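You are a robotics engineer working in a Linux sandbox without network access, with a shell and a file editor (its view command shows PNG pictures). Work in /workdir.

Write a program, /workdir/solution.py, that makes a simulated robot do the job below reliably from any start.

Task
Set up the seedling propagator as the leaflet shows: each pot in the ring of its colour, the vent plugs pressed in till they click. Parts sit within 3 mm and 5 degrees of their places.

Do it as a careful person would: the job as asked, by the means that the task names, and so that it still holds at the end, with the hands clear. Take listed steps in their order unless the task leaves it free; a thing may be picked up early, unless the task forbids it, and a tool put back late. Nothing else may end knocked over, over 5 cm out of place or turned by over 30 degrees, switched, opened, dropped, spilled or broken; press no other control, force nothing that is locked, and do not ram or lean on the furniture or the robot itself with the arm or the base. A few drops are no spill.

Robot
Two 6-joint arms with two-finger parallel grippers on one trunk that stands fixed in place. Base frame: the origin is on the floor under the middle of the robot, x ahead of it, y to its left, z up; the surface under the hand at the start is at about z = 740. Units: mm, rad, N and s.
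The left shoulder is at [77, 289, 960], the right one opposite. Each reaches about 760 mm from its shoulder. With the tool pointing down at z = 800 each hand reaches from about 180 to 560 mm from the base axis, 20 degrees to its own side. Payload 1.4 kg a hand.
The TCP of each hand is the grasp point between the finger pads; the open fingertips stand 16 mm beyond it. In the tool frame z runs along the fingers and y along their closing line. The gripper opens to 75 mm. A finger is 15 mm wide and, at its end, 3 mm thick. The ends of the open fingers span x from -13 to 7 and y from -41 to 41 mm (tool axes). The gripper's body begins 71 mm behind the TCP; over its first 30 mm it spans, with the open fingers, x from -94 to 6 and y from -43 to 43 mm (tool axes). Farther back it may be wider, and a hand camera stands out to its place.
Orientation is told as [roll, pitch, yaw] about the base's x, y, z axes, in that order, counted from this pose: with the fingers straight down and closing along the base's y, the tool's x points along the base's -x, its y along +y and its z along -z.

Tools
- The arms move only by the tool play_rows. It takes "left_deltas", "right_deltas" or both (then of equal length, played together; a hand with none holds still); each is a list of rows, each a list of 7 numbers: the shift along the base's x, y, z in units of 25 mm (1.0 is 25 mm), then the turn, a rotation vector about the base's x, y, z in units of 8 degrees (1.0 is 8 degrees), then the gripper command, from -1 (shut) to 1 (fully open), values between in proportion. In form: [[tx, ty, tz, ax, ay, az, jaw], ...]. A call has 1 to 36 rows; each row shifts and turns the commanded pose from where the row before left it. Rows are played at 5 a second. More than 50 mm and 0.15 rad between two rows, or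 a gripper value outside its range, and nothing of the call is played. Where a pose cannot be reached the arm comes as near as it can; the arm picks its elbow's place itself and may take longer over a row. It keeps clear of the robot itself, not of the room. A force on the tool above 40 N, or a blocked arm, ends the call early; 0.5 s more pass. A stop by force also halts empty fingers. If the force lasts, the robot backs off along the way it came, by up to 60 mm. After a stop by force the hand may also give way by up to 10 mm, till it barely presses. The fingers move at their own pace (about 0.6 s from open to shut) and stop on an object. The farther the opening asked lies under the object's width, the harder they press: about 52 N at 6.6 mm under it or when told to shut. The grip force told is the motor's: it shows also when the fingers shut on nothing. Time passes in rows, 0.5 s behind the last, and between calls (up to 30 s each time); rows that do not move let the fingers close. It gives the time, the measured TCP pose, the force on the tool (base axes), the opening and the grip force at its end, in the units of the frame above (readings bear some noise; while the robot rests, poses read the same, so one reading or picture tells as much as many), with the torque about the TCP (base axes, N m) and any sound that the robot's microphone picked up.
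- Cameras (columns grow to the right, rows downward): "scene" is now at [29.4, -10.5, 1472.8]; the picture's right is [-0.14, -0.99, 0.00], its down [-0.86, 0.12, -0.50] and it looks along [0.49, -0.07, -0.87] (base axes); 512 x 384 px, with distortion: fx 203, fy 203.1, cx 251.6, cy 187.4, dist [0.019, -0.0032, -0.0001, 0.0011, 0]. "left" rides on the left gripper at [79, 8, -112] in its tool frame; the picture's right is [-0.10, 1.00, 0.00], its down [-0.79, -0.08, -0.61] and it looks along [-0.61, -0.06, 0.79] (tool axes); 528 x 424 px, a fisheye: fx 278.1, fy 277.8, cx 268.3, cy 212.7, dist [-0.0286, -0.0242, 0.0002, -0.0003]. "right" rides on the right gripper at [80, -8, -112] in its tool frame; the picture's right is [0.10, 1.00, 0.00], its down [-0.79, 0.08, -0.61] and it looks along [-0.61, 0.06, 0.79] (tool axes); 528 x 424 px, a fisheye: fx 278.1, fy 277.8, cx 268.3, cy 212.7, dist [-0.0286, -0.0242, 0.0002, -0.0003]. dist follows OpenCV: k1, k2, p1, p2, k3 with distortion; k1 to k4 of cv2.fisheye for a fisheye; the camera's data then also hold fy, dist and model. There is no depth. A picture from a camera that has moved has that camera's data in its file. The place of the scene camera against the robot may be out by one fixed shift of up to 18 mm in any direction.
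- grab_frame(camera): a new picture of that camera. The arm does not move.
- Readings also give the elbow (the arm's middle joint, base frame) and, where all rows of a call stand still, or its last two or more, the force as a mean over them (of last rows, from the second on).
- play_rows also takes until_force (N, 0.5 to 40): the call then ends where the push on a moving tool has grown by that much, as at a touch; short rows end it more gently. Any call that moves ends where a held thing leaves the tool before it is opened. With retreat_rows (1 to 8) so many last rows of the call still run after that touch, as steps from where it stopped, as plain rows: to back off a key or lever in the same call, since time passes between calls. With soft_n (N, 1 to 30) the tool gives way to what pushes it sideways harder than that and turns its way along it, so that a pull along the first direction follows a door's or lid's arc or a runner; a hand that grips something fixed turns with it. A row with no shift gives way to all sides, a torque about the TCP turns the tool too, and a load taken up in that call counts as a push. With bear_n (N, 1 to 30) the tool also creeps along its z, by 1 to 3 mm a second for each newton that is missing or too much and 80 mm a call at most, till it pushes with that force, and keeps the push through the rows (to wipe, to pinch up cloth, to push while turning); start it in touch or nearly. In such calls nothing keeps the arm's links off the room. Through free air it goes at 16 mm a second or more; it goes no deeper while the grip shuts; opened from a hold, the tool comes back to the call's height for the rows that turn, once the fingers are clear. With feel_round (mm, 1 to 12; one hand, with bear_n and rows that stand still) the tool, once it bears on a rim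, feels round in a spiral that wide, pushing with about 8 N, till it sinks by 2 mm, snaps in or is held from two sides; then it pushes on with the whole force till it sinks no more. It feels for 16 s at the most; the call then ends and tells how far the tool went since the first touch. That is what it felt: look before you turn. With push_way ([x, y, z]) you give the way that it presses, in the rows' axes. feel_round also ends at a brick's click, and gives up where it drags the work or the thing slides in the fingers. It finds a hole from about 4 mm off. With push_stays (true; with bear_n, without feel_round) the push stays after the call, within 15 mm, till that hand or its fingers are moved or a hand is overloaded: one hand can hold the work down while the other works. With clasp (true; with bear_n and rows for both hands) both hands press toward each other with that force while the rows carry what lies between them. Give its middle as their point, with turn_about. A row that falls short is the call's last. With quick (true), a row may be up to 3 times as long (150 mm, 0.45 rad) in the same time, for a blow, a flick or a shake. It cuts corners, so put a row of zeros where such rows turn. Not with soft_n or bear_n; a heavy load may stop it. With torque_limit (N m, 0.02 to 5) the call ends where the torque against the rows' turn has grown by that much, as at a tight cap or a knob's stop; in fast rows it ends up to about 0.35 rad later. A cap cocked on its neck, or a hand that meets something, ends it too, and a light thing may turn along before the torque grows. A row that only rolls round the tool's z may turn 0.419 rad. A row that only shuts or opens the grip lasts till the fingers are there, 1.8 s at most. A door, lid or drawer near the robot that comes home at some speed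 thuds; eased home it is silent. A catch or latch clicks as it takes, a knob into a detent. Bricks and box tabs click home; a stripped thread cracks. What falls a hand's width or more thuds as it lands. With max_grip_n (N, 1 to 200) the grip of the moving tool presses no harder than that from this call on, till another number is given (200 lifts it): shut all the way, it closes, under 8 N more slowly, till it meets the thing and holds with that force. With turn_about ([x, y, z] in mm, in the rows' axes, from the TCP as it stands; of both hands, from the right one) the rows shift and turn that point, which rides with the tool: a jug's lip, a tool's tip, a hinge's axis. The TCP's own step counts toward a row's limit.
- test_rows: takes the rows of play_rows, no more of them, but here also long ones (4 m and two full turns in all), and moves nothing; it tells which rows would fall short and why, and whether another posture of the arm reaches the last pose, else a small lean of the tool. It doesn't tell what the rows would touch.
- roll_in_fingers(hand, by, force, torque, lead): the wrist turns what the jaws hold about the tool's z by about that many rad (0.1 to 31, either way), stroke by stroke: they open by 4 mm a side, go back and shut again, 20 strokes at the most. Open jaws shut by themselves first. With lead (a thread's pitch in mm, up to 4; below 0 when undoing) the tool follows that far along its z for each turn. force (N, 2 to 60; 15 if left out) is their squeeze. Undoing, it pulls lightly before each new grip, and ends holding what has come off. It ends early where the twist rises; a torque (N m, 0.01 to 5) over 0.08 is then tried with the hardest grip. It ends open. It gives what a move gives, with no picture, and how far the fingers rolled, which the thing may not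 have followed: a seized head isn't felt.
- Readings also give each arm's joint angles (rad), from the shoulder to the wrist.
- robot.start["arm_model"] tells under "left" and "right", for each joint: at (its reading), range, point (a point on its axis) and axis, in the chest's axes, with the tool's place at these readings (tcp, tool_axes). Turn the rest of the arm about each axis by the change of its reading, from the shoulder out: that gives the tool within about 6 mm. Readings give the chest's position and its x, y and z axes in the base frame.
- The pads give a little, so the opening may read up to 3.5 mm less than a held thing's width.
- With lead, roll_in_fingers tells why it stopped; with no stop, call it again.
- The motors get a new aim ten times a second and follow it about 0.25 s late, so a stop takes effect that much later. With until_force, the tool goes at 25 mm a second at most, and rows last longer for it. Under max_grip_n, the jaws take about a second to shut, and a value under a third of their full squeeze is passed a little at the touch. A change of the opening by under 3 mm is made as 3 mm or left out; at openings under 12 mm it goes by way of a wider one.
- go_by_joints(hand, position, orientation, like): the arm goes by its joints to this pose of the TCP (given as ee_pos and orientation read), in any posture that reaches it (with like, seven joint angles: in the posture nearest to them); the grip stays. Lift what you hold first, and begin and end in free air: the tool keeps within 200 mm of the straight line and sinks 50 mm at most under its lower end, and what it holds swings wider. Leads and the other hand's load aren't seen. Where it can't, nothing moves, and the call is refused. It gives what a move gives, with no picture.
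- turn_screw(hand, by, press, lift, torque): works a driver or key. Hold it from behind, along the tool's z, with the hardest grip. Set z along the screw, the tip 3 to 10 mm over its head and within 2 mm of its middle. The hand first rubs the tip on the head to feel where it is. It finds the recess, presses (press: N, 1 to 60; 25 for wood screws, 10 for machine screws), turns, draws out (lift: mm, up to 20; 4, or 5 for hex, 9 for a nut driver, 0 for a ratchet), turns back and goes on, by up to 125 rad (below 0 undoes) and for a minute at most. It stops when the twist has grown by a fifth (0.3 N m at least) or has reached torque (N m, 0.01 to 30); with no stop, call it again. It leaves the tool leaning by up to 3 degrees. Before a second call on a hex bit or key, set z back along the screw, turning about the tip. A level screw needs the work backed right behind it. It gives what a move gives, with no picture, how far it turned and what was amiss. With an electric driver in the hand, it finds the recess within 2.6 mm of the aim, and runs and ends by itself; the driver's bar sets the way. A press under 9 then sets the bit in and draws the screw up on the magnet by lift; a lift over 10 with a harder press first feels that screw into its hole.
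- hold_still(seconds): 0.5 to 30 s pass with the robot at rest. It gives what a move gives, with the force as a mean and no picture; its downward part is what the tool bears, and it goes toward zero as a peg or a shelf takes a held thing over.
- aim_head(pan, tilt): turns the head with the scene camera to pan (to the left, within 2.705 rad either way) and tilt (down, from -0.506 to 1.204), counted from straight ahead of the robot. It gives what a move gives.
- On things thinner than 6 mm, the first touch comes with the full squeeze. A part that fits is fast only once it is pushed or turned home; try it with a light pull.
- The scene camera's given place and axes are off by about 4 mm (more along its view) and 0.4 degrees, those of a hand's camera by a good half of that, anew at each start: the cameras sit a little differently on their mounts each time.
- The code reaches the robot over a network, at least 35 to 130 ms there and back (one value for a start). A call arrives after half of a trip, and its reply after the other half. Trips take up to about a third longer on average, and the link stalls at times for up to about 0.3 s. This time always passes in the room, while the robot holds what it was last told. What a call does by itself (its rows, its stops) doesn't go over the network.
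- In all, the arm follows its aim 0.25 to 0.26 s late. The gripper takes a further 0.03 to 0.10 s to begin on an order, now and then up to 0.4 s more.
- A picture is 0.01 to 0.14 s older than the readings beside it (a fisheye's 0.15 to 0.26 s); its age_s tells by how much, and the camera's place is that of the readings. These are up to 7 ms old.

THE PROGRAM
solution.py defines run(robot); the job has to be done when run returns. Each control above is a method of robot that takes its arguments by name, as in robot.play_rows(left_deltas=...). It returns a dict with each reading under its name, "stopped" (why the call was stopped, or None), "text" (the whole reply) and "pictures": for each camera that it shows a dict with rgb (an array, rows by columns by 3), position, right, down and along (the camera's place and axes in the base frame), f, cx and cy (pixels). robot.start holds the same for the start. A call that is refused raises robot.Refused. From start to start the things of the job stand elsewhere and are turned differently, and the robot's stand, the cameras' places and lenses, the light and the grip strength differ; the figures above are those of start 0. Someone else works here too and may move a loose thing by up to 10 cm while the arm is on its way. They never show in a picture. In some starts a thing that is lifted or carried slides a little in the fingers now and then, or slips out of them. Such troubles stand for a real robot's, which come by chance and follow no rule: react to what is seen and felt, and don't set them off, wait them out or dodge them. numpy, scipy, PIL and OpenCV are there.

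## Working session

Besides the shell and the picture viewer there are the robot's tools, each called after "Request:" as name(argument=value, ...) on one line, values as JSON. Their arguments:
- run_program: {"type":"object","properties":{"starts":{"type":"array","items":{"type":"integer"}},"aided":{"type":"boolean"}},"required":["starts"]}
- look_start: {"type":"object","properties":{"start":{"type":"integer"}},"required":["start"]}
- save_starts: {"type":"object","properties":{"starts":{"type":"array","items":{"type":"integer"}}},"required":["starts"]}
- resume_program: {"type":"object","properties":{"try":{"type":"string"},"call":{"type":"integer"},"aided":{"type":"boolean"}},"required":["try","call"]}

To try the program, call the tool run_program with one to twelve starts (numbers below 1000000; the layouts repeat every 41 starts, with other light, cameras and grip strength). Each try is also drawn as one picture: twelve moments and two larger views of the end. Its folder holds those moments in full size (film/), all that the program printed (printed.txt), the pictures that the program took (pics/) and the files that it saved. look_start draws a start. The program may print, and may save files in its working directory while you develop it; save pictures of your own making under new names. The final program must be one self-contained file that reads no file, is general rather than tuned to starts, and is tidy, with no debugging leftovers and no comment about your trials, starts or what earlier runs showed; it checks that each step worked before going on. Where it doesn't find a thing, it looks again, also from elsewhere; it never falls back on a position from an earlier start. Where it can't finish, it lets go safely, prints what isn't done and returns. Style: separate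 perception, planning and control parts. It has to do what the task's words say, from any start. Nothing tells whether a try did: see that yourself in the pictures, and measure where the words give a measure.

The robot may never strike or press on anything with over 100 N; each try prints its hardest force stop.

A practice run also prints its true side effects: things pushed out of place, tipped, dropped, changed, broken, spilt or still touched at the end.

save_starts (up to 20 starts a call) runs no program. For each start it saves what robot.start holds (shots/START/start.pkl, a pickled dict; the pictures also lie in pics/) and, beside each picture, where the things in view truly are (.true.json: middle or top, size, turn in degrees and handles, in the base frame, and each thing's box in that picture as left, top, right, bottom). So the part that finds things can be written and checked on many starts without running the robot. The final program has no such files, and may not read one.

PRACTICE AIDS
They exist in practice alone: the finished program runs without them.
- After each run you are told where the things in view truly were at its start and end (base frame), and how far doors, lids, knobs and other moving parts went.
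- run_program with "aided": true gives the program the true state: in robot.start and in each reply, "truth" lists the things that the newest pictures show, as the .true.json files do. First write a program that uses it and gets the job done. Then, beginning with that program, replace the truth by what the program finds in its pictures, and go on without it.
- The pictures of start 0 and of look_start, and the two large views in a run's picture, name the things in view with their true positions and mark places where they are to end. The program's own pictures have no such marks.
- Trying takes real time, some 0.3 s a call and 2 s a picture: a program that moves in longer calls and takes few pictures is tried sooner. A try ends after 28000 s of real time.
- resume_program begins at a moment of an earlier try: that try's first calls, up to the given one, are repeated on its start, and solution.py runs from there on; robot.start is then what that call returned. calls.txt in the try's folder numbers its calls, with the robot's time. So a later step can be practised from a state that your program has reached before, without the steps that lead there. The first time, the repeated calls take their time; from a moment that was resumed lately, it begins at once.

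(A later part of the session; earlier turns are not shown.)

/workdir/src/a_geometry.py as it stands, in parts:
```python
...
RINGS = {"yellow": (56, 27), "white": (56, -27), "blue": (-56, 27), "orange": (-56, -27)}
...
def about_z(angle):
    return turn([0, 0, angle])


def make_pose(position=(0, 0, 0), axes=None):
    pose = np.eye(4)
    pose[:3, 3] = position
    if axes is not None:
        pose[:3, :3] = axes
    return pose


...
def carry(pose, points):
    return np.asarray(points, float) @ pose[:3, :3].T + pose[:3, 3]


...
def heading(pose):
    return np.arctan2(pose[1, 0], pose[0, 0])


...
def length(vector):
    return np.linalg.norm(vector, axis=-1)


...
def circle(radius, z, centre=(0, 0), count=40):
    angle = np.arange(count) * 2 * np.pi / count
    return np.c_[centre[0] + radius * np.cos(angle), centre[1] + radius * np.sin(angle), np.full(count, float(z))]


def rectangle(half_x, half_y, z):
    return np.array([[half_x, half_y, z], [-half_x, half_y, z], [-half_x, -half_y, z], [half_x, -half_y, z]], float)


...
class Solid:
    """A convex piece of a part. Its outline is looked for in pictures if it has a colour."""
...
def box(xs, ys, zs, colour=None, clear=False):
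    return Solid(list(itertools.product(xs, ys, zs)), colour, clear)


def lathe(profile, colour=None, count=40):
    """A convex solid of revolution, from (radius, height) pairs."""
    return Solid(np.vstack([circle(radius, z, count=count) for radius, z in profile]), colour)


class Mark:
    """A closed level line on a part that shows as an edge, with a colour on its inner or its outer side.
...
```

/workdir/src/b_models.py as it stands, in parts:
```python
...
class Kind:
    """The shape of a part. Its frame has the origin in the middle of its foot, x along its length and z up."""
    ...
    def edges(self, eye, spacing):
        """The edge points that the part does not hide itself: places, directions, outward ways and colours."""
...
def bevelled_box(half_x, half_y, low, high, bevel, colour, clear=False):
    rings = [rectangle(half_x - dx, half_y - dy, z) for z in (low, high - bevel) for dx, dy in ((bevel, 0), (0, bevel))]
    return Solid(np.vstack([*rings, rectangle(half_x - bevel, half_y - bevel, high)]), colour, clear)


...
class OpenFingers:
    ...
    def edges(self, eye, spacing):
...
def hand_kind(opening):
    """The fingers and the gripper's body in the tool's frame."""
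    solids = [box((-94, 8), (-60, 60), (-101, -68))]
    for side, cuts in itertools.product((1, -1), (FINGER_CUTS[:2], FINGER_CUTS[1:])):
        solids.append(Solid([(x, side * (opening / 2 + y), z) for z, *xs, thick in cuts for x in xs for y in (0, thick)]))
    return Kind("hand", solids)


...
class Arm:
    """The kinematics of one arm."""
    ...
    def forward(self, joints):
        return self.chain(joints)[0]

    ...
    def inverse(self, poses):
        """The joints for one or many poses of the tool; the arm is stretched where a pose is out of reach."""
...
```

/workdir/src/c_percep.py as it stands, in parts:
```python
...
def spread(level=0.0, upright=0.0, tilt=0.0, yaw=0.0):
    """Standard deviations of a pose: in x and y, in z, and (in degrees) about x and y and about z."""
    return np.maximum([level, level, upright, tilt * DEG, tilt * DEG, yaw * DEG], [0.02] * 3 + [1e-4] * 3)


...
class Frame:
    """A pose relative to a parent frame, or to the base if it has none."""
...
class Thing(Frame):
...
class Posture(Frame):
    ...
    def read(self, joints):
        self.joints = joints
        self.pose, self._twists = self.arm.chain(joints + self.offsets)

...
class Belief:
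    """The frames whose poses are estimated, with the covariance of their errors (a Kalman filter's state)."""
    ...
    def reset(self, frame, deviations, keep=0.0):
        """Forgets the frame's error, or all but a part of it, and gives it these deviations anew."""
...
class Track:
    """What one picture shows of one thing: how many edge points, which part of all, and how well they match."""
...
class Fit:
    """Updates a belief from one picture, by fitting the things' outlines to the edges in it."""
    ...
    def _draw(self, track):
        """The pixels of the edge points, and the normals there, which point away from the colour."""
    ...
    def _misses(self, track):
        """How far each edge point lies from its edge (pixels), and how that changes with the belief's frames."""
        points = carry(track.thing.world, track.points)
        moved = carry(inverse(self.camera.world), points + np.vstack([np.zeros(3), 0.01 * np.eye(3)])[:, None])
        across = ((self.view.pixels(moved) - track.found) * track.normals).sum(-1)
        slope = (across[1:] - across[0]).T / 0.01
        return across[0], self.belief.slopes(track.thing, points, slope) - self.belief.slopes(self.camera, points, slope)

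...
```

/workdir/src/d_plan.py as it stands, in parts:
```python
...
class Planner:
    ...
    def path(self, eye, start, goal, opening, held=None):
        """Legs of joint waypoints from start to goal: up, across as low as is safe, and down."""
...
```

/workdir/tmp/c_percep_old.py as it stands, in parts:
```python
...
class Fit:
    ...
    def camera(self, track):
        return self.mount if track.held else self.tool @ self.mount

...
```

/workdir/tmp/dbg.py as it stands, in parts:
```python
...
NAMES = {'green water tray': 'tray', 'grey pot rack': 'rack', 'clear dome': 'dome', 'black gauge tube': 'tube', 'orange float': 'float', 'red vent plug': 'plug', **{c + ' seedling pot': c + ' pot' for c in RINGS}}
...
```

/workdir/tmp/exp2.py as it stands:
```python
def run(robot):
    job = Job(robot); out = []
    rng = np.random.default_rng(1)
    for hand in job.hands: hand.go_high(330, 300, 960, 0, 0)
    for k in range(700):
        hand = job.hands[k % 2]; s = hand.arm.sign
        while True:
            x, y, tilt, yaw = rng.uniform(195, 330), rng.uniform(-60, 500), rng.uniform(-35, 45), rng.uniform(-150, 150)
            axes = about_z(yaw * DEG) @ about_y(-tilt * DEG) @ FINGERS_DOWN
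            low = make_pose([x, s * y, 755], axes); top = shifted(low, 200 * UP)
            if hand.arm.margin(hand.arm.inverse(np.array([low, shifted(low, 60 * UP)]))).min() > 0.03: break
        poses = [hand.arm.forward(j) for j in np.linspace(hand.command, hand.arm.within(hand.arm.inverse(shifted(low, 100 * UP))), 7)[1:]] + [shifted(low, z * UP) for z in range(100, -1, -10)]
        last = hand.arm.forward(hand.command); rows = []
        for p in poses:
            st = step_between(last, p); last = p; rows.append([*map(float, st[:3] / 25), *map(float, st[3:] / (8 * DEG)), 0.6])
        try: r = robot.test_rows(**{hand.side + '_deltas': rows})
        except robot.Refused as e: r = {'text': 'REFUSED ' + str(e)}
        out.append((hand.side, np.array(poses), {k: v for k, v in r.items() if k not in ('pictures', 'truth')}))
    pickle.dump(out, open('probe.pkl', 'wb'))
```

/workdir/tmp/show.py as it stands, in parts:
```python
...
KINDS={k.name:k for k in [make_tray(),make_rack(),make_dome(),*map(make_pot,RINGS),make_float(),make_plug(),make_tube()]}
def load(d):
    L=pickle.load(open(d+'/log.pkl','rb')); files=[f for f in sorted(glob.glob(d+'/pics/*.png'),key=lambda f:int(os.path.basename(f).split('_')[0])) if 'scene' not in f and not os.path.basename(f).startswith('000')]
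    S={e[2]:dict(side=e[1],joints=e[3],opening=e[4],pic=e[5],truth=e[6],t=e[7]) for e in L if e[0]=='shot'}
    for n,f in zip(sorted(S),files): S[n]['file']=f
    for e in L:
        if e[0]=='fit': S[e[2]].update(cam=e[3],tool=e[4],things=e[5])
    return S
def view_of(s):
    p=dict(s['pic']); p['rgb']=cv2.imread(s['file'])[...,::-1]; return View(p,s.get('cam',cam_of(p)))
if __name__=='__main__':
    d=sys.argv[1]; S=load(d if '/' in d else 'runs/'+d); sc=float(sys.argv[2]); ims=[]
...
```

View /workdir/tmp/m.png

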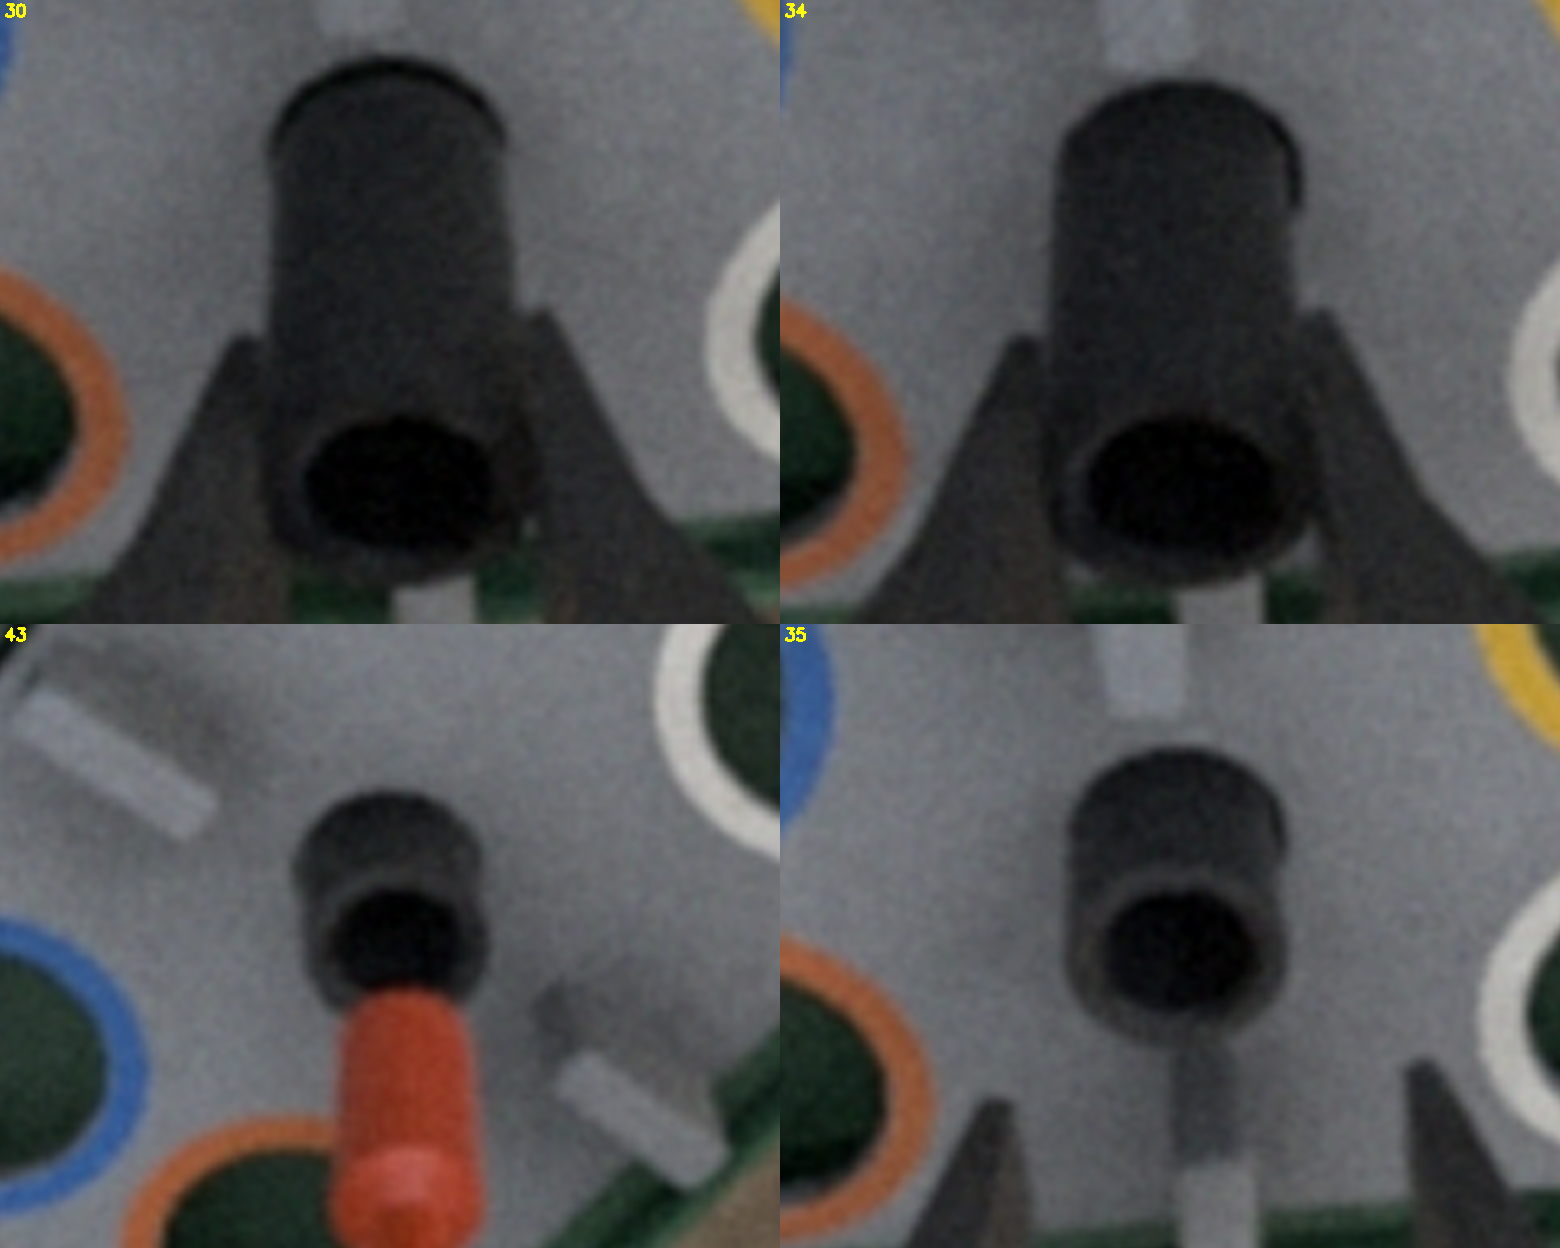

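```bash
cd /workdir && python - <<'E'
import pickle
L=pickle.load(open('tmp/layouts.pkl','rb'))
for t in L[3]: print({k:v for k,v in t.items() if k not in('box',)})
E
cat tmp/dimfit.py; grep -E "MOVE|released" runs/012_start3/dbg.txt | cut -c1-120; grep -E "MOVE|released" runs/012_start24/dbg.txt | cut -c1-60 | head -0
```

```text
{'name': 'green water tray', 'centre': [369.0, 18.0, 757.0], 'size': [202.0, 132.0, 34.0], 'yaw': 99.0, 'tilt': 0, 'foot_top_z': [740.0, 774.0]}
{'name': 'grey pot rack', 'centre': [487.0, -209.0, 762.0], 'size': [179.0, 109.0, 44.0], 'yaw': 9.0, 'tilt': 0, 'foot_top_z': [740.0, 784.0]}
{'name': 'clear dome', 'centre': [481.0, 266.0, 790.0], 'size': [192.0, 122.0, 100.0], 'yaw': -12.0, 'tilt': 0, 'foot_top_z': [740.0, 840.0]}
{'name': 'orange seedling pot', 'centre': [218.0, -24.0, 774.0], 'size': [42.0, 42.0, 68.0], 'yaw': -53.0, 'tilt': 0, 'foot_top_z': [740.0, 808.0]}
{'name': 'white seedling pot', 'centre': [539.0, 108.0, 773.0], 'size': [42.0, 42.0, 67.0], 'yaw': 93.0, 'tilt': 0, 'foot_top_z': [740.0, 807.0]}
{'name': 'blue seedling pot', 'centre': [349.0, -322.0, 774.0], 'size': [42.0, 42.0, 68.0], 'yaw': -42.0, 'tilt': 0, 'foot_top_z': [740.0, 808.0]}
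{'name': 'yellow seedling pot', 'centre': [508.0, -322.0, 773.0], 'size': [42.0, 42.0, 66.0], 'yaw': 95.0, 'tilt': 0, 'foot_top_z': [740.0, 806.0]}
{'name': 'black gauge tube', 'centre': [303.0, 191.0, 762.0], 'size': [22.0, 22.0, 44.0], 'yaw': 166.0, 'tilt': 0, 'foot_top_z': [740.0, 784.0]}
{'name': 'orange float', 'centre': [224.0, 143.0, 773.0], 'size': [14.0, 14.0, 66.0], 'yaw': 108.0, 'tilt': 0, 'foot_top_z': [740.0, 806.0]}
{'name': 'red vent plug', 'centre': [314.0, 271.0, 750.0], 'size': [28.0, 28.0, 20.0], 'yaw': 133.0, 'tilt': 0, 'foot_top_z': [740.0, 760.0]}
{'name': 'red vent plug', 'centre': [267.0, 379.0, 750.0], 'size': [28.0, 28.0, 20.0], 'yaw': -50.0, 'tilt': 0, 'foot_top_z': [740.0, 760.0]}
{'name': 'sealed seedling dish', 'centre': [295.0, 470.0, 748.0], 'size': [54.0, 54.0, 17.0], 'yaw': 90.0, 'tilt': 0, 'foot_top_z': [740.0, 757.0]}
{'name': 'moss brick', 'centre': [415.0, 470.0, 748.0], 'size': [75.0, 48.0, 17.0], 'yaw': -2.0, 'tilt': 0, 'foot_top_z': [740.0, 757.0]}
import sys; sys.argv=['x','q']
exec(open('/workdir/tmp/geomfit2.py').read())
from scipy.spatial import cKDTree
import copy
GROUP=dict(tray='t',rack='r',dome='d',tube='u',float='f',plug='g',yellow='p',white='p',blue='p',orange='p')
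FIX={'tx','ty','tz','tab0','tab1','tabt','tabz','uz','fz','gz','dhz','rz'}
names=[k for k in G if k not in FIX]
def dense(f,t,kind):
    cam=f.tool@f.mount; eye=carry(inverse(t.pose),cam[:3,3])
    tt=copy.copy(t); tt.edges=edges_seen_from(kind,eye,0.003); px,n=f.drawn(tt); return px,n,tt.edges[3]
def dist(f,t,kind):
    px,n,ch=dense(f,t,kind)
    a=np.c_[px,6*n,ch*100]; d,i=cKDTree(a).query(np.c_[t.base,6*t.normals,t.edges[3]*100])
    return np.where(d<3,((px[i]-t.base)*n[i]).sum(1),np.nan)
for it in range(4):
    K=make_kinds(G); KK={}
    for k in names:
        G2=dict(G); G2[k]+=0.3; KK[k]=make_kinds(G2)
    N=np.eye(len(names))/3**2; b=np.zeros(len(names)); M={}
    for f in fits:
        for t in f.tracks: t.kind=K[t.name.rstrip('2')]
        ts=f.settle([t for t in f.tracks if t.count>=10 and t.match>0.3],(3,2))
        if not ts: continue
        w=1/np.concatenate([f.tool_spread]+[t.spread for t in ts])**2; P=len(w)
        A=np.diag(np.r_[w,np.zeros(len(names))]); g=np.r_[w*np.concatenate([step_between(f.expected,f.tool)]+[step_between(t.expected,t.pose) for t in ts]),np.zeros(len(names))]
        for j,t in enumerate(ts):
            M.setdefault(t.name,[]).append(t.match)
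            miss,sl=f.misses(t); t.base=f.drawn(t)[0]; J=np.zeros((len(miss),P+len(names))); J[:,:6]=sl[:,:6]; J[:,6+6*j:12+6*j]=sl[:,6:]
            d0=dist(f,t,t.kind)
            for i,k in enumerate(names):
                if k[0]==GROUP[t.name.rstrip('2')]: J[:,P+i]=np.nan_to_num(dist(f,t,KK[k][t.name.rstrip('2')])-d0)/0.3
            tr=t.weights/(1+(miss/1.0)**2)/0.5**2
            A+=J.T@(tr[:,None]*J); g+=J.T@(tr*miss)
        S=A[P:,:P]@np.linalg.inv(A[:P,:P]); N+=A[P:,P:]-S@A[:P,P:]; b+=g[P:]-S@g[:P]
    st=-np.linalg.solve(N,b); sd=np.sqrt(np.diag(np.linalg.inv(N)))
    for k,s in zip(names,st): G[k]=round(float(G[k]+np.clip(s,-2,2)),2)
    for k in('tc','uc','fc','gc','dc','fk1','fk2'): G[k]=max(G[k],0.2)
    print(it,{k:round(float(np.mean(v)),2) for k,v in M.items()})
print(' '.join(f'{k}={G[k]}({s:.2f})' for k,s in zip(names,sd)))
json.dump(G,open('tmp/G.json','w'))
  41.3 MOVE rack right w 7 tilt 15 cost 0.2 to [370.  19. 744.] cpu 47
 119.8 released [0.5 1.1 1.2][ 0.3 -0.1  0. ]
 119.8 MOVE tube left w 22 tilt 10 cost 0.22 to [370.  18. 743.] cpu 51
 199.2 released [-0.2  0.8 -3. ][-0.   0.6 -0. ]
 199.2 MOVE float right w 12 tilt 10 cost 0.0 to [368.  18. 746.] cpu 59
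 272.4 released [-0.9 -1.2 -3.5][-0.4  0.6  0. ]
 272.4 MOVE yellow pot right w 42 tilt 10 cost 0.05 to [406. -32. 743.] cpu 65
 327.1 released [-0.4  1.4 -0.8][-0.5  0.4 -0. ]
 327.1 MOVE white pot left w 42 tilt 10 cost 0.28 to [351. -41. 743.] cpu 70
 399.4 released [-0.5  0.8 -1.5][-0.1  0.2 -0. ]
 399.4 MOVE blue pot right w 42 tilt 15 cost 0.09 to [389.  79. 742.] cpu 75
 450.3 released [ 0.6  1.8 -1.3][-0.2 -0.1  0. ]
 450.3 MOVE orange pot right w 42 tilt 10 cost 0.21 to [335.  70. 743.] cpu 80
```

```bash
cd /workdir && cat > tmp/refit.py <<'E'
# usage: refit.py run...   bundle fit of the shape parameters over the logged shots
exec(open('/workdir/tmp/show.py').read().split("if __name__")[0])
from scipy.spatial import cKDTree
G=dict(t_x=101,t_y=66,t_z=34,t_bev=2.8,t_ix=98.2,t_iy=63,t_lz=26,t_lx=91.1,t_ly=56.1,t_fz=4,
 r_x=89.5,r_y=54.5,r_top=22,r_bot=19,r_c=11.65,r_ro=24.4,r_ri=19.1,r_rx=56,r_ry=27,r_rz=22,
 d_x=94.9,d_y=59.8,d_b=10.3,d_rx=87.1,d_ry=53,d_z=78.5,d_ix=93.9,d_iy=58.8,d_vo=13.9,d_vi=9.5,d_vx=55,d_vz=78.5,d_hx=6.2,d_hy=23.6,d_hz=100,
 p_r0=15,p_r1=19.4,p_z1=35,p_r2=21,p_z2=44.7,p_ri=19.1,
 u_r0=9.8,u_r=10.85,u_z=44,u_ri=7.2,u_zi=43.2,
 f_r0=6,f_r=6.75,f_z1=30.3,f_s=2.9,f_z2=48.8,f_z3=52.2,f_k=5.85,f_z=66,
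 g_r=13.9,g_z0=6,g_rt=12.4,g_z=20,g_ro=9.6,g_ri=7.9)
if os.path.exists('tmp/G2.json'): G.update(json.load(open('tmp/G2.json')))
FIX={'t_z','t_x','t_y','u_z','f_z','g_z','d_hz','t_lz','t_fz'}|set(os.environ.get('FIX','').split())
def kinds(G,only=None):
    g=type('g',(),G); K={}
    if only in(None,'t'):
        solids=[bevelled_box(g.t_x,g.t_y,0,g.t_z,g.t_bev,'green',True)]
        for side in(1,-1):
            for ix,iy,top in((g.t_ix,g.t_iy,33.7),(g.t_lx,g.t_ly,g.t_lz)): solids+=[box((side*ix,side*100),(-65,65),(0,top)),box((-100,100),(side*iy,side*65),(0,top))]
        st=[(g.t_ix,g.t_iy,34,False),(g.t_ix,g.t_iy,g.t_lz,True),(g.t_lx,g.t_ly,g.t_lz,False),(g.t_lx,g.t_ly,g.t_fz,True)]
        K['tray']=Kind('tray',solids,[Mark(rectangle(x,y,z),'light',i,-1,300) for x,y,z,i in st])
    if only in(None,'r'):
        solids=[box((-g.r_x,g.r_x),(-g.r_y,g.r_y),(g.r_bot,g.r_top),'pale')]
        for side in(1,-1): solids+=[box((-3.5,3.5),(side*26,side*52),(22,44))]+[box((x-4,x+4),(side*46,side*53),(0,19)) for x in(-84,84)]
        marks=[Mark(circle(g.r_c,g.r_top),'light',False,1)]
        for c,xy in RINGS.items():
            xy=np.sign(xy)*[g.r_rx,g.r_ry]; marks+=[Mark(circle(g.r_ro,g.r_rz,xy),c,True),Mark(circle(g.r_ri,g.r_rz,xy),c,False,1)]
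        K['rack']=Kind('rack',solids,marks)
    if only in(None,'d'):
        shell=Solid(np.vstack([rectangle(g.d_x,g.d_y,0),rectangle(g.d_x,g.d_y,g.d_b),rectangle(g.d_rx,g.d_ry,g.d_z)]),'pale',True)
        marks=[Mark(rectangle(g.d_x,g.d_y,g.d_b),'light',True,-1),Mark(rectangle(g.d_ix,g.d_iy,g.d_b),'light',False,1)]
        for x in(g.d_vx,-g.d_vx): marks+=[Mark(circle(g.d_vo,g.d_vz,(x,0)),'green',True),Mark(circle(g.d_vi,g.d_vz,(x,0)),'green',False)]
        K['dome']=Kind('dome',[shell,bevelled_box(g.d_hx,g.d_hy,g.d_z,g.d_hz,1.2,'green')],marks)
    if only in(None,'p'):
        for c in RINGS:
            sh='pale' if c=='white' else c
            K[c+' pot']=Kind(c+' pot',[lathe([(g.p_r0,0),(g.p_r1,g.p_z1)],sh),lathe([(g.p_r2,g.p_z1),(g.p_r2,g.p_z2)],sh),lathe([(3,44.7),(15,56),(12,68)],count=10)],[Mark(circle(g.p_ri,g.p_z2),'light',False,1,260)],is_round=True)
    if only in(None,'u'): K['tube']=Kind('tube',[lathe([(g.u_r0,0),(g.u_r,1.1),(g.u_r,g.u_z-.3),(g.u_r-.3,g.u_z)],'dark')],[Mark(circle(g.u_ri,g.u_zi),'dark',True,-1)],is_round=True)
    if only in(None,'f'): K['float']=Kind('float',[lathe([(g.f_r0,0),(g.f_r,0.7),(g.f_r,g.f_z1),(g.f_s,g.f_z1+1)],'coral'),lathe([(g.f_s,31),(g.f_s,50)],'coral'),lathe([(g.f_s,g.f_z2),(g.f_k,g.f_z3),(g.f_k,g.f_z-.7),(g.f_k-.75,g.f_z)],'coral')],is_round=True)
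    if only in(None,'g'): K['plug']=Kind('plug',[lathe([(g.g_r,g.g_z0),(g.g_r,18.5),(g.g_rt,g.g_z)],'red'),lathe([(9,0),(9,6)],count=12)],[Mark(circle(g.g_ro,20),'dark',True,within=210),Mark(circle(g.g_ri,20),'dark',False,within=210)],is_round=True)
    return K
LET=lambda n:{'tube':'u','plug':'g'}.get(n,'p' if 'pot' in n else n[0])
SEATZ=dict(rack=744,tube=744,float=748,dome=766,plug=838,tray=740)
def items(runs,every):
    out=[]
    for d in runs:
        S=load('runs/'+d)
        for n in sorted(S)[::every]:
            s=S[n]
            if 'things' not in s or not s['truth']: continue
            th=[]; covered=any(nm=='dome' and abs(T[2,3]-740)>4 for nm,T,*_ in s['things'])
            for nm,T,c,m,f,_ in s['things']:
                tt=[t for t in s['truth'] if NAMES.get(t['name'])==nm]; use=c>=15 and m>0.55 and bool(tt) and not(covered and nm not in('dome','plug','tray')); sp=None
                if use:
                    t=min(tt,key=lambda t:length(T[:2,3]-t['centre'][:2])); z=t['foot_top_z'][0]; yawsp=0 if KINDS[nm].is_round else 1
                    rest=t['tilt']==0 and z in(740,SEATZ.get(nm,744)) and length(carry(inverse(s['tool']),carry(T,KINDS[nm].hull.centre))[:2])>0 and not(s['opening']<KINDS[nm].grips[-1].width+1 and length(T[:2,3]-s['tool'][:2,3])<50)
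                    if rest: T=make_pose([*T[:2,3],z],about_z(heading(T))); sp=spread(2,0.1,0.05,yawsp)
                    elif not KINDS[nm].is_round: sp=spread(2,2,1,yawsp)
                th.append((nm,T,sp))
            if sum((3 if not KINDS[nm].is_round else 1) for nm,T,sp in th if sp is not None)>=3: out.append((s,th))
    return out
def normal_offsets(f,tr,kind):
    cam=f.camera.world; own=tr.thing.world; P,W,O,C=kind.edges(carry(inverse(own),cam[:3,3]),0.003)
    t=Track(tr.thing); t.points,t.ways,t.outward=P,W,O; px,n=f._draw(t)
    d,i=cKDTree(np.c_[px,6*n,100*C]).query(np.c_[tr.base,6*tr.normals,100*tr.colours])
    return np.where(d<3,((px[i]-tr.base)*n[i]).sum(1),np.nan)
if __name__=='__main__':
    I=items(sys.argv[3:],int(sys.argv[2])); print(len(I),'pictures'); names=[k for k in G if k not in FIX]
    for it in range(int(sys.argv[1])):
        K=kinds(G); KK={k:kinds({**G,k:G[k]+0.3},k[0]) for k in names}; N=np.eye(len(names))/1.0; b=np.zeros(len(names)); M={}
        for s,th in I:
            B=Belief(); cam=Frame(pose=s['cam']); B.reset(cam,spread(3,3,0.5,0.5)); things=[Thing(K[nm],pose=T) for nm,T,sp in th]; use=[]
            for t,(nm,T,sp) in zip(things,th):
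                if sp is not None: B.reset(t,sp); use.append(t)
            f=Fit(view_of(s),cam,B,use,things+[Thing(hand_kind(round(s['opening'])),pose=s['tool'])]); ts=[t for t in f.run().values() if t.good and t.match>0.5]
            P=len(f.prior); A=np.zeros((P+len(names),)*2); A[:P,:P]=f.prior; g=np.r_[f.prior@f.drift,np.zeros(len(names))]
            for t in ts:
                nm=t.thing.kind.name; M.setdefault(nm,[]).append(t.match); miss,sl=f._misses(t); found=t.found; t.base=f._draw(t)[0]; t.found=found
                J=np.c_[sl,np.zeros((len(miss),len(names)))]; d0=normal_offsets(f,t,K[nm])
                for i,k in enumerate(names):
                    if k[0]==LET(nm): J[:,P+i]=np.nan_to_num(normal_offsets(f,t,KK[k][nm])-d0)/0.3
                w=t.weights/(1+(miss/0.8)**2)/0.5**2/(1+t.count/60); A+=J.T@(w[:,None]*J); g+=J.T@(w*miss)
            Sx=A[P:,:P]@np.linalg.inv(A[:P,:P]); N+=A[P:,P:]-Sx@A[:P,P:]; b+=g[P:]-Sx@g[:P]
        st=-np.linalg.solve(N,b); sd=np.sqrt(np.diag(np.linalg.inv(N)))
        for k,x in zip(names,st): G[k]=round(float(G[k]+np.clip(1.3*x,-1.5,1.5)),2)
        print(it,{k:(len(v),round(float(np.mean(v)),2)) for k,v in M.items()},flush=True)
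    print(' '.join(f'{k}={G[k]}({x:.2f})' for k,x in zip(names,sd))); json.dump(G,open('tmp/G2.json','w'))
E
export OMP_NUM_THREADS=1 OPENBLAS_NUM_THREADS=1; time python tmp/refit.py 4 2 012_start3 012_start24 012_start11
```

```text
130 pictures
0 {'tray': (103, 0.79), 'rack': (107, 0.93), 'orange pot': (27, 0.85), 'dome': (82, 0.8), 'tube': (31, 0.86), 'blue pot': (39, 0.87), 'float': (30, 0.88), 'plug': (73, 0.93), 'yellow pot': (50, 0.87), 'white pot': (43, 0.81)}
1 {'tray': (103, 0.8), 'rack': (107, 0.93), 'orange pot': (27, 0.86), 'dome': (82, 0.8), 'tube': (31, 0.88), 'blue pot': (39, 0.89), 'float': (30, 0.9), 'plug': (73, 0.94), 'yellow pot': (50, 0.89), 'white pot': (43, 0.81)}
2 {'tray': (103, 0.8), 'rack': (107, 0.93), 'orange pot': (27, 0.86), 'dome': (82, 0.8), 'tube': (31, 0.87), 'blue pot': (39, 0.89), 'float': (30, 0.9), 'plug': (73, 0.95), 'yellow pot': (50, 0.89), 'white pot': (43, 0.81)}
3 {'tray': (105, 0.8), 'rack': (107, 0.94), 'orange pot': (27, 0.86), 'dome': (82, 0.8), 'tube': (31, 0.88), 'blue pot': (39, 0.9), 'float': (30, 0.9), 'plug': (73, 0.95), 'yellow pot': (50, 0.89), 'white pot': (43, 0.81)}
t_bev=1.63(0.06) t_ix=97.72(0.05) t_iy=63.03(0.05) t_lx=90.93(0.06) t_ly=55.67(0.06) r_x=89.66(0.12) r_y=54.59(0.07) r_top=21.76(0.19) r_bot=21.78(0.21) r_c=11.74(0.04) r_ro=24.48(0.03) r_ri=19.26(0.03) r_rx=56.1(0.07) r_ry=27.05(0.04) r_rz=22.2(0.19) d_x=95.12(0.09) d_y=59.57(0.06) d_b=10.49(0.07) d_rx=87.47(0.12) d_ry=52.84(0.07) d_z=79.2(0.07) d_ix=93.8(0.10) d_iy=59.17(0.08) d_vo=14.02(0.03) d_vi=9.57(0.03) d_vx=55.42(0.07) d_vz=78.37(0.06) d_hx=6.52(0.04) d_hy=23.56(0.06) p_r0=15.45(0.04) p_r1=19.09(0.05) p_z1=33.55(0.10) p_r2=21.01(0.02) p_z2=43.16(0.07) p_ri=18.86(0.03) u_r0=9.29(0.69) u_r=10.88(0.02) u_ri=7.5(1.00) u_zi=42.18(1.00) f_r0=6.53(0.14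) f_r=6.77(0.05) f_z1=30.08(0.20) f_s=3.14(0.03) f_z2=49.63(0.56) f_z3=51.75(0.11) f_k=5.83(0.02) g_r=13.79(0.02) g_z0=5.55(0.09) g_rt=12.24(0.12) g_ro=9.63(0.03) g_ri=7.91(0.03)
real	4m16.250s
user	4m14.770s
sys	0m1.154s
```

```bash
cd /workdir && cat > /tmp/q.py <<'E'
exec(open('/workdir/tmp/dev.py').read())
L=pickle.load(open('runs/012_start11/log.pkl','rb'))
A=Arm('right')
print([e[0] for e in L[-6:]])
for e in L[-5:]:
    if e[0]=='play':
        c=e[2]
        if len(c): print(round(e[7],1),len(c),'cmd',c[-1].round(2),A.forward(c[-1])[:3,3].round(0),'got',e[3].round(2),A.forward(e[3])[:3,3].round(0),e[5])
E
python /tmp/q.py; grep -o "BAD.*" runs/012_start24/dbg.txt | tr ' ' '\n' | grep : | cut -d: -f1 | sort | uniq -c; grep -n "BAD" runs/012_start24/dbg.txt | cut -c1-12,90-200 | head -40; grep -n "MOVE" runs/012_start24/dbg.txt | cut -c1-40
```

```text
['play', 'play', 'play', 'play', 'play', 'play']
373.8 7 cmd [ 0.27 -0.32  2.3   0.99  1.57  0.04] [ 236. -248.  923.] got [ 0.27 -0.3   2.32  0.97  1.56  0.03] [ 233. -249.  916.] [-0.1  0.3 -0.9]
375.0 2 cmd [ 0.27 -0.32  2.3   0.99  1.57  0.04] [ 236. -248.  923.] got [ 0.27 -0.3   2.32  0.97  1.56  0.03] [ 233. -249.  916.] [ 0.4  0.9 -0.8]
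377.9 11 cmd [-0.55 -0.06  1.81  1.41  1.58 -0.55] [ 230. -433. 1001.] got [-0.55 -0.06  1.82  1.4   1.57 -0.55] [ 229. -432.  998.] [-1.6  0.2 -0.9]
      1 float
     43 pot
     13 rack
      7 tray
180: 449.1   1.4]y0.7t0.1/0 BAD rack:0.27 orange pot:0.20
181: 452.4    1.4]y0.7t0.1/0 BAD rack:0.28 orange pot:0.24
182: 459.1   1.4]y0.7t0.1/0 BAD rack:0.27 orange pot:0.25
184: 462.1   1.4]y0.8t0.1/0 BAD rack:0.29 orange pot:0.25
187: 465.1   1.4]y0.8t0.1/0 BAD rack:0.27 orange pot:0.26
197: 475.5   1.4]y0.7t0.1/0 BAD rack:0.28 orange pot:0.24
198: 479.0   1.4]y0.7t0.1/0 BAD rack:0.22 orange pot:0.24
201: 495.2  y0.5t0.3/0 BAD float:0.00
202: 497.6  y0.5t0.3/0 BAD yellow pot:0.41
203: 504.8  y0.4t0.2/0 BAD yellow pot:0.39
206: 512.5  0.5t0.2/0 BAD yellow pot:0.40
208: 520.9  y0.6t0.2/0 BAD tray:0.19 yellow pot:0.36 blue pot:0.27 orange pot:0.07 white pot:0.41
209: 522.8  y0.6t0.2/0 BAD tray:0.20 yellow pot:0.42 blue pot:0.21 orange pot:0.08 white pot:0.42
210: 529.6  y0.6t0.2/0 BAD tray:0.29 blue pot:0.36 orange pot:0.26 white pot:0.38
212: 536.2  y0.6t0.2/0 BAD tray:0.27 blue pot:0.35 orange pot:0.25 white pot:0.39
214: 540.3  y0.6t0.2/0 BAD tray:0.24 orange pot:0.24 white pot:0.38
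217: 543.2  y0.6t0.2/0 BAD tray:0.29 blue pot:0.41 orange pot:0.11
228: 555.2  y0.6t0.2/0 BAD blue pot:0.31 orange pot:0.12 white pot:0.40
229: 558.8  ]y0.7t0.2/0 BAD tray:0.21 blue pot:0.25 orange pot:0.08 white pot:0.36
239: 585.0  y0.6t0.1/0 BAD rack:0.19 orange pot:0.35
240: 586.9  y0.6t0.1/0 BAD rack:0.17 orange pot:0.36
241: 588.7  y0.6t0.1/0 BAD rack:0.17 yellow pot:0.00 orange pot:0.37
244: 591.8  y0.6t0.1/0 BAD rack:0.19 yellow pot:0.39 orange pot:0.38
255: 603.4  y0.5t0.2/0 BAD rack:0.18 yellow pot:0.39 orange pot:0.39
256: 607.1  ]y0.5t0.2/0 BAD rack:0.16 orange pot:0.41
2:  40.4 MOVE rack right w 7 tilt 15 cos
30: 116.9 MOVE tube left w 22 tilt 10 co
50: 168.0 MOVE float left w 12 tilt 10 c
80: 225.7 MOVE yellow pot right w 42 til
102: 281.3 MOVE white pot right w 42 til
132: 336.0 MOVE blue pot right w 42 tilt
152: 378.4 MOVE orange pot right w 42 ti
172: 421.4 MOVE dome left w 47 tilt 10 c
200: 479.0 MOVE plug right w 28 tilt 10 
231: 558.8 MOVE plug left w 28 tilt 10 c
```

```bash
cd /workdir && sed -n '172,199p' runs/012_start24/dbg.txt | grep '#' | cut -c1-110 | head -12; N=$(sed -n '180p' runs/012_start24/dbg.txt | grep -o '#[0-9]*' | tr -d '#'); python tmp/show.py 012_start24 1.4 2 "$((N-1)):!zz" "$((N+2)):!zz" "$((N+2))" "$((N+13)):!zz"
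```

```text
 435.2   #94 m4 dome 417/0.96 e[-2.3  1.9 -0. ]y0.1t0.1/0 tray 0/0.00 e[-0.5 -0.3  1.4]y0.6t0.1/0
 437.2   #95 m1 dome 422/0.92 e[-2.3  1.9 -0. ]y0.1t0.1/0 tray 0/0.00 e[-0.5 -0.3  1.4]y0.6t0.1/0
 439.1   #96 m1 dome 410/0.91 e[-2.6  2.  -0. ]y0.0t0.1/0 tray 0/0.00 e[-0.5 -0.3  1.4]y0.6t0.1/0
 440.6   #97 m1 dome 404/0.90 e[-2.6  2.1 -0.1]y0.1t0.2/0 tray 0/0.00 e[-0.5 -0.3  1.4]y0.6t0.1/0
 442.5   #98 m1 dome 405/0.89 e[-2.2  2.7  0.7]y-0.1t1.1/1 tray 0/0.00 e[-0.5 -0.3  1.4]y0.6t0.1/0
 449.1   #99 m1 dome 404/0.91 e[-1.7  0.2  1.5]y-0.1t0.3/1 tray 312/0.36 e[-1.1  0.1  1.4]y0.7t0.1/0 BAD rack:
 452.4   #100 m2 dome 405/0.91 e[-1.6 -0.   1.2]y-0.2t0.1/1 tray 305/0.29 e[-1.1  0.2  1.4]y0.7t0.1/0 BAD rack
 459.1   #101 m5 dome 405/0.91 e[-1.8 -0.   0.8]y0.7t0.5/0 tray 306/0.25 e[-1.   0.4  1.4]y0.7t0.1/0 BAD rack:
 462.1   #102 m2 dome 405/0.91 e[-1.4  0.6  1.5]y0.7t0.2/1 tray 330/0.27 e[-0.9  0.4  1.4]y0.8t0.1/0 BAD rack:
 465.1   #103 m2 dome 405/0.92 e[-1.6  0.7  0.9]y0.6t0.4/0 tray 295/0.38 e[-1.   0.5  1.4]y0.8t0.1/0 BAD rack:
 475.5   #104 m8 dome 403/0.93 e[-2.   0.6  1.4]y0.6t0.3/0 tray 289/0.38 e[-1.1  0.4  1.4]y0.7t0.1/0 BAD rack:
 479.0   #105 m2 dome 408/0.96 e[-1.7  1.   1.3]y0.6t0.3/0 tray 355/0.24 e[-1.   0.6  1.4]y0.7t0.1/0 BAD rack:
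```

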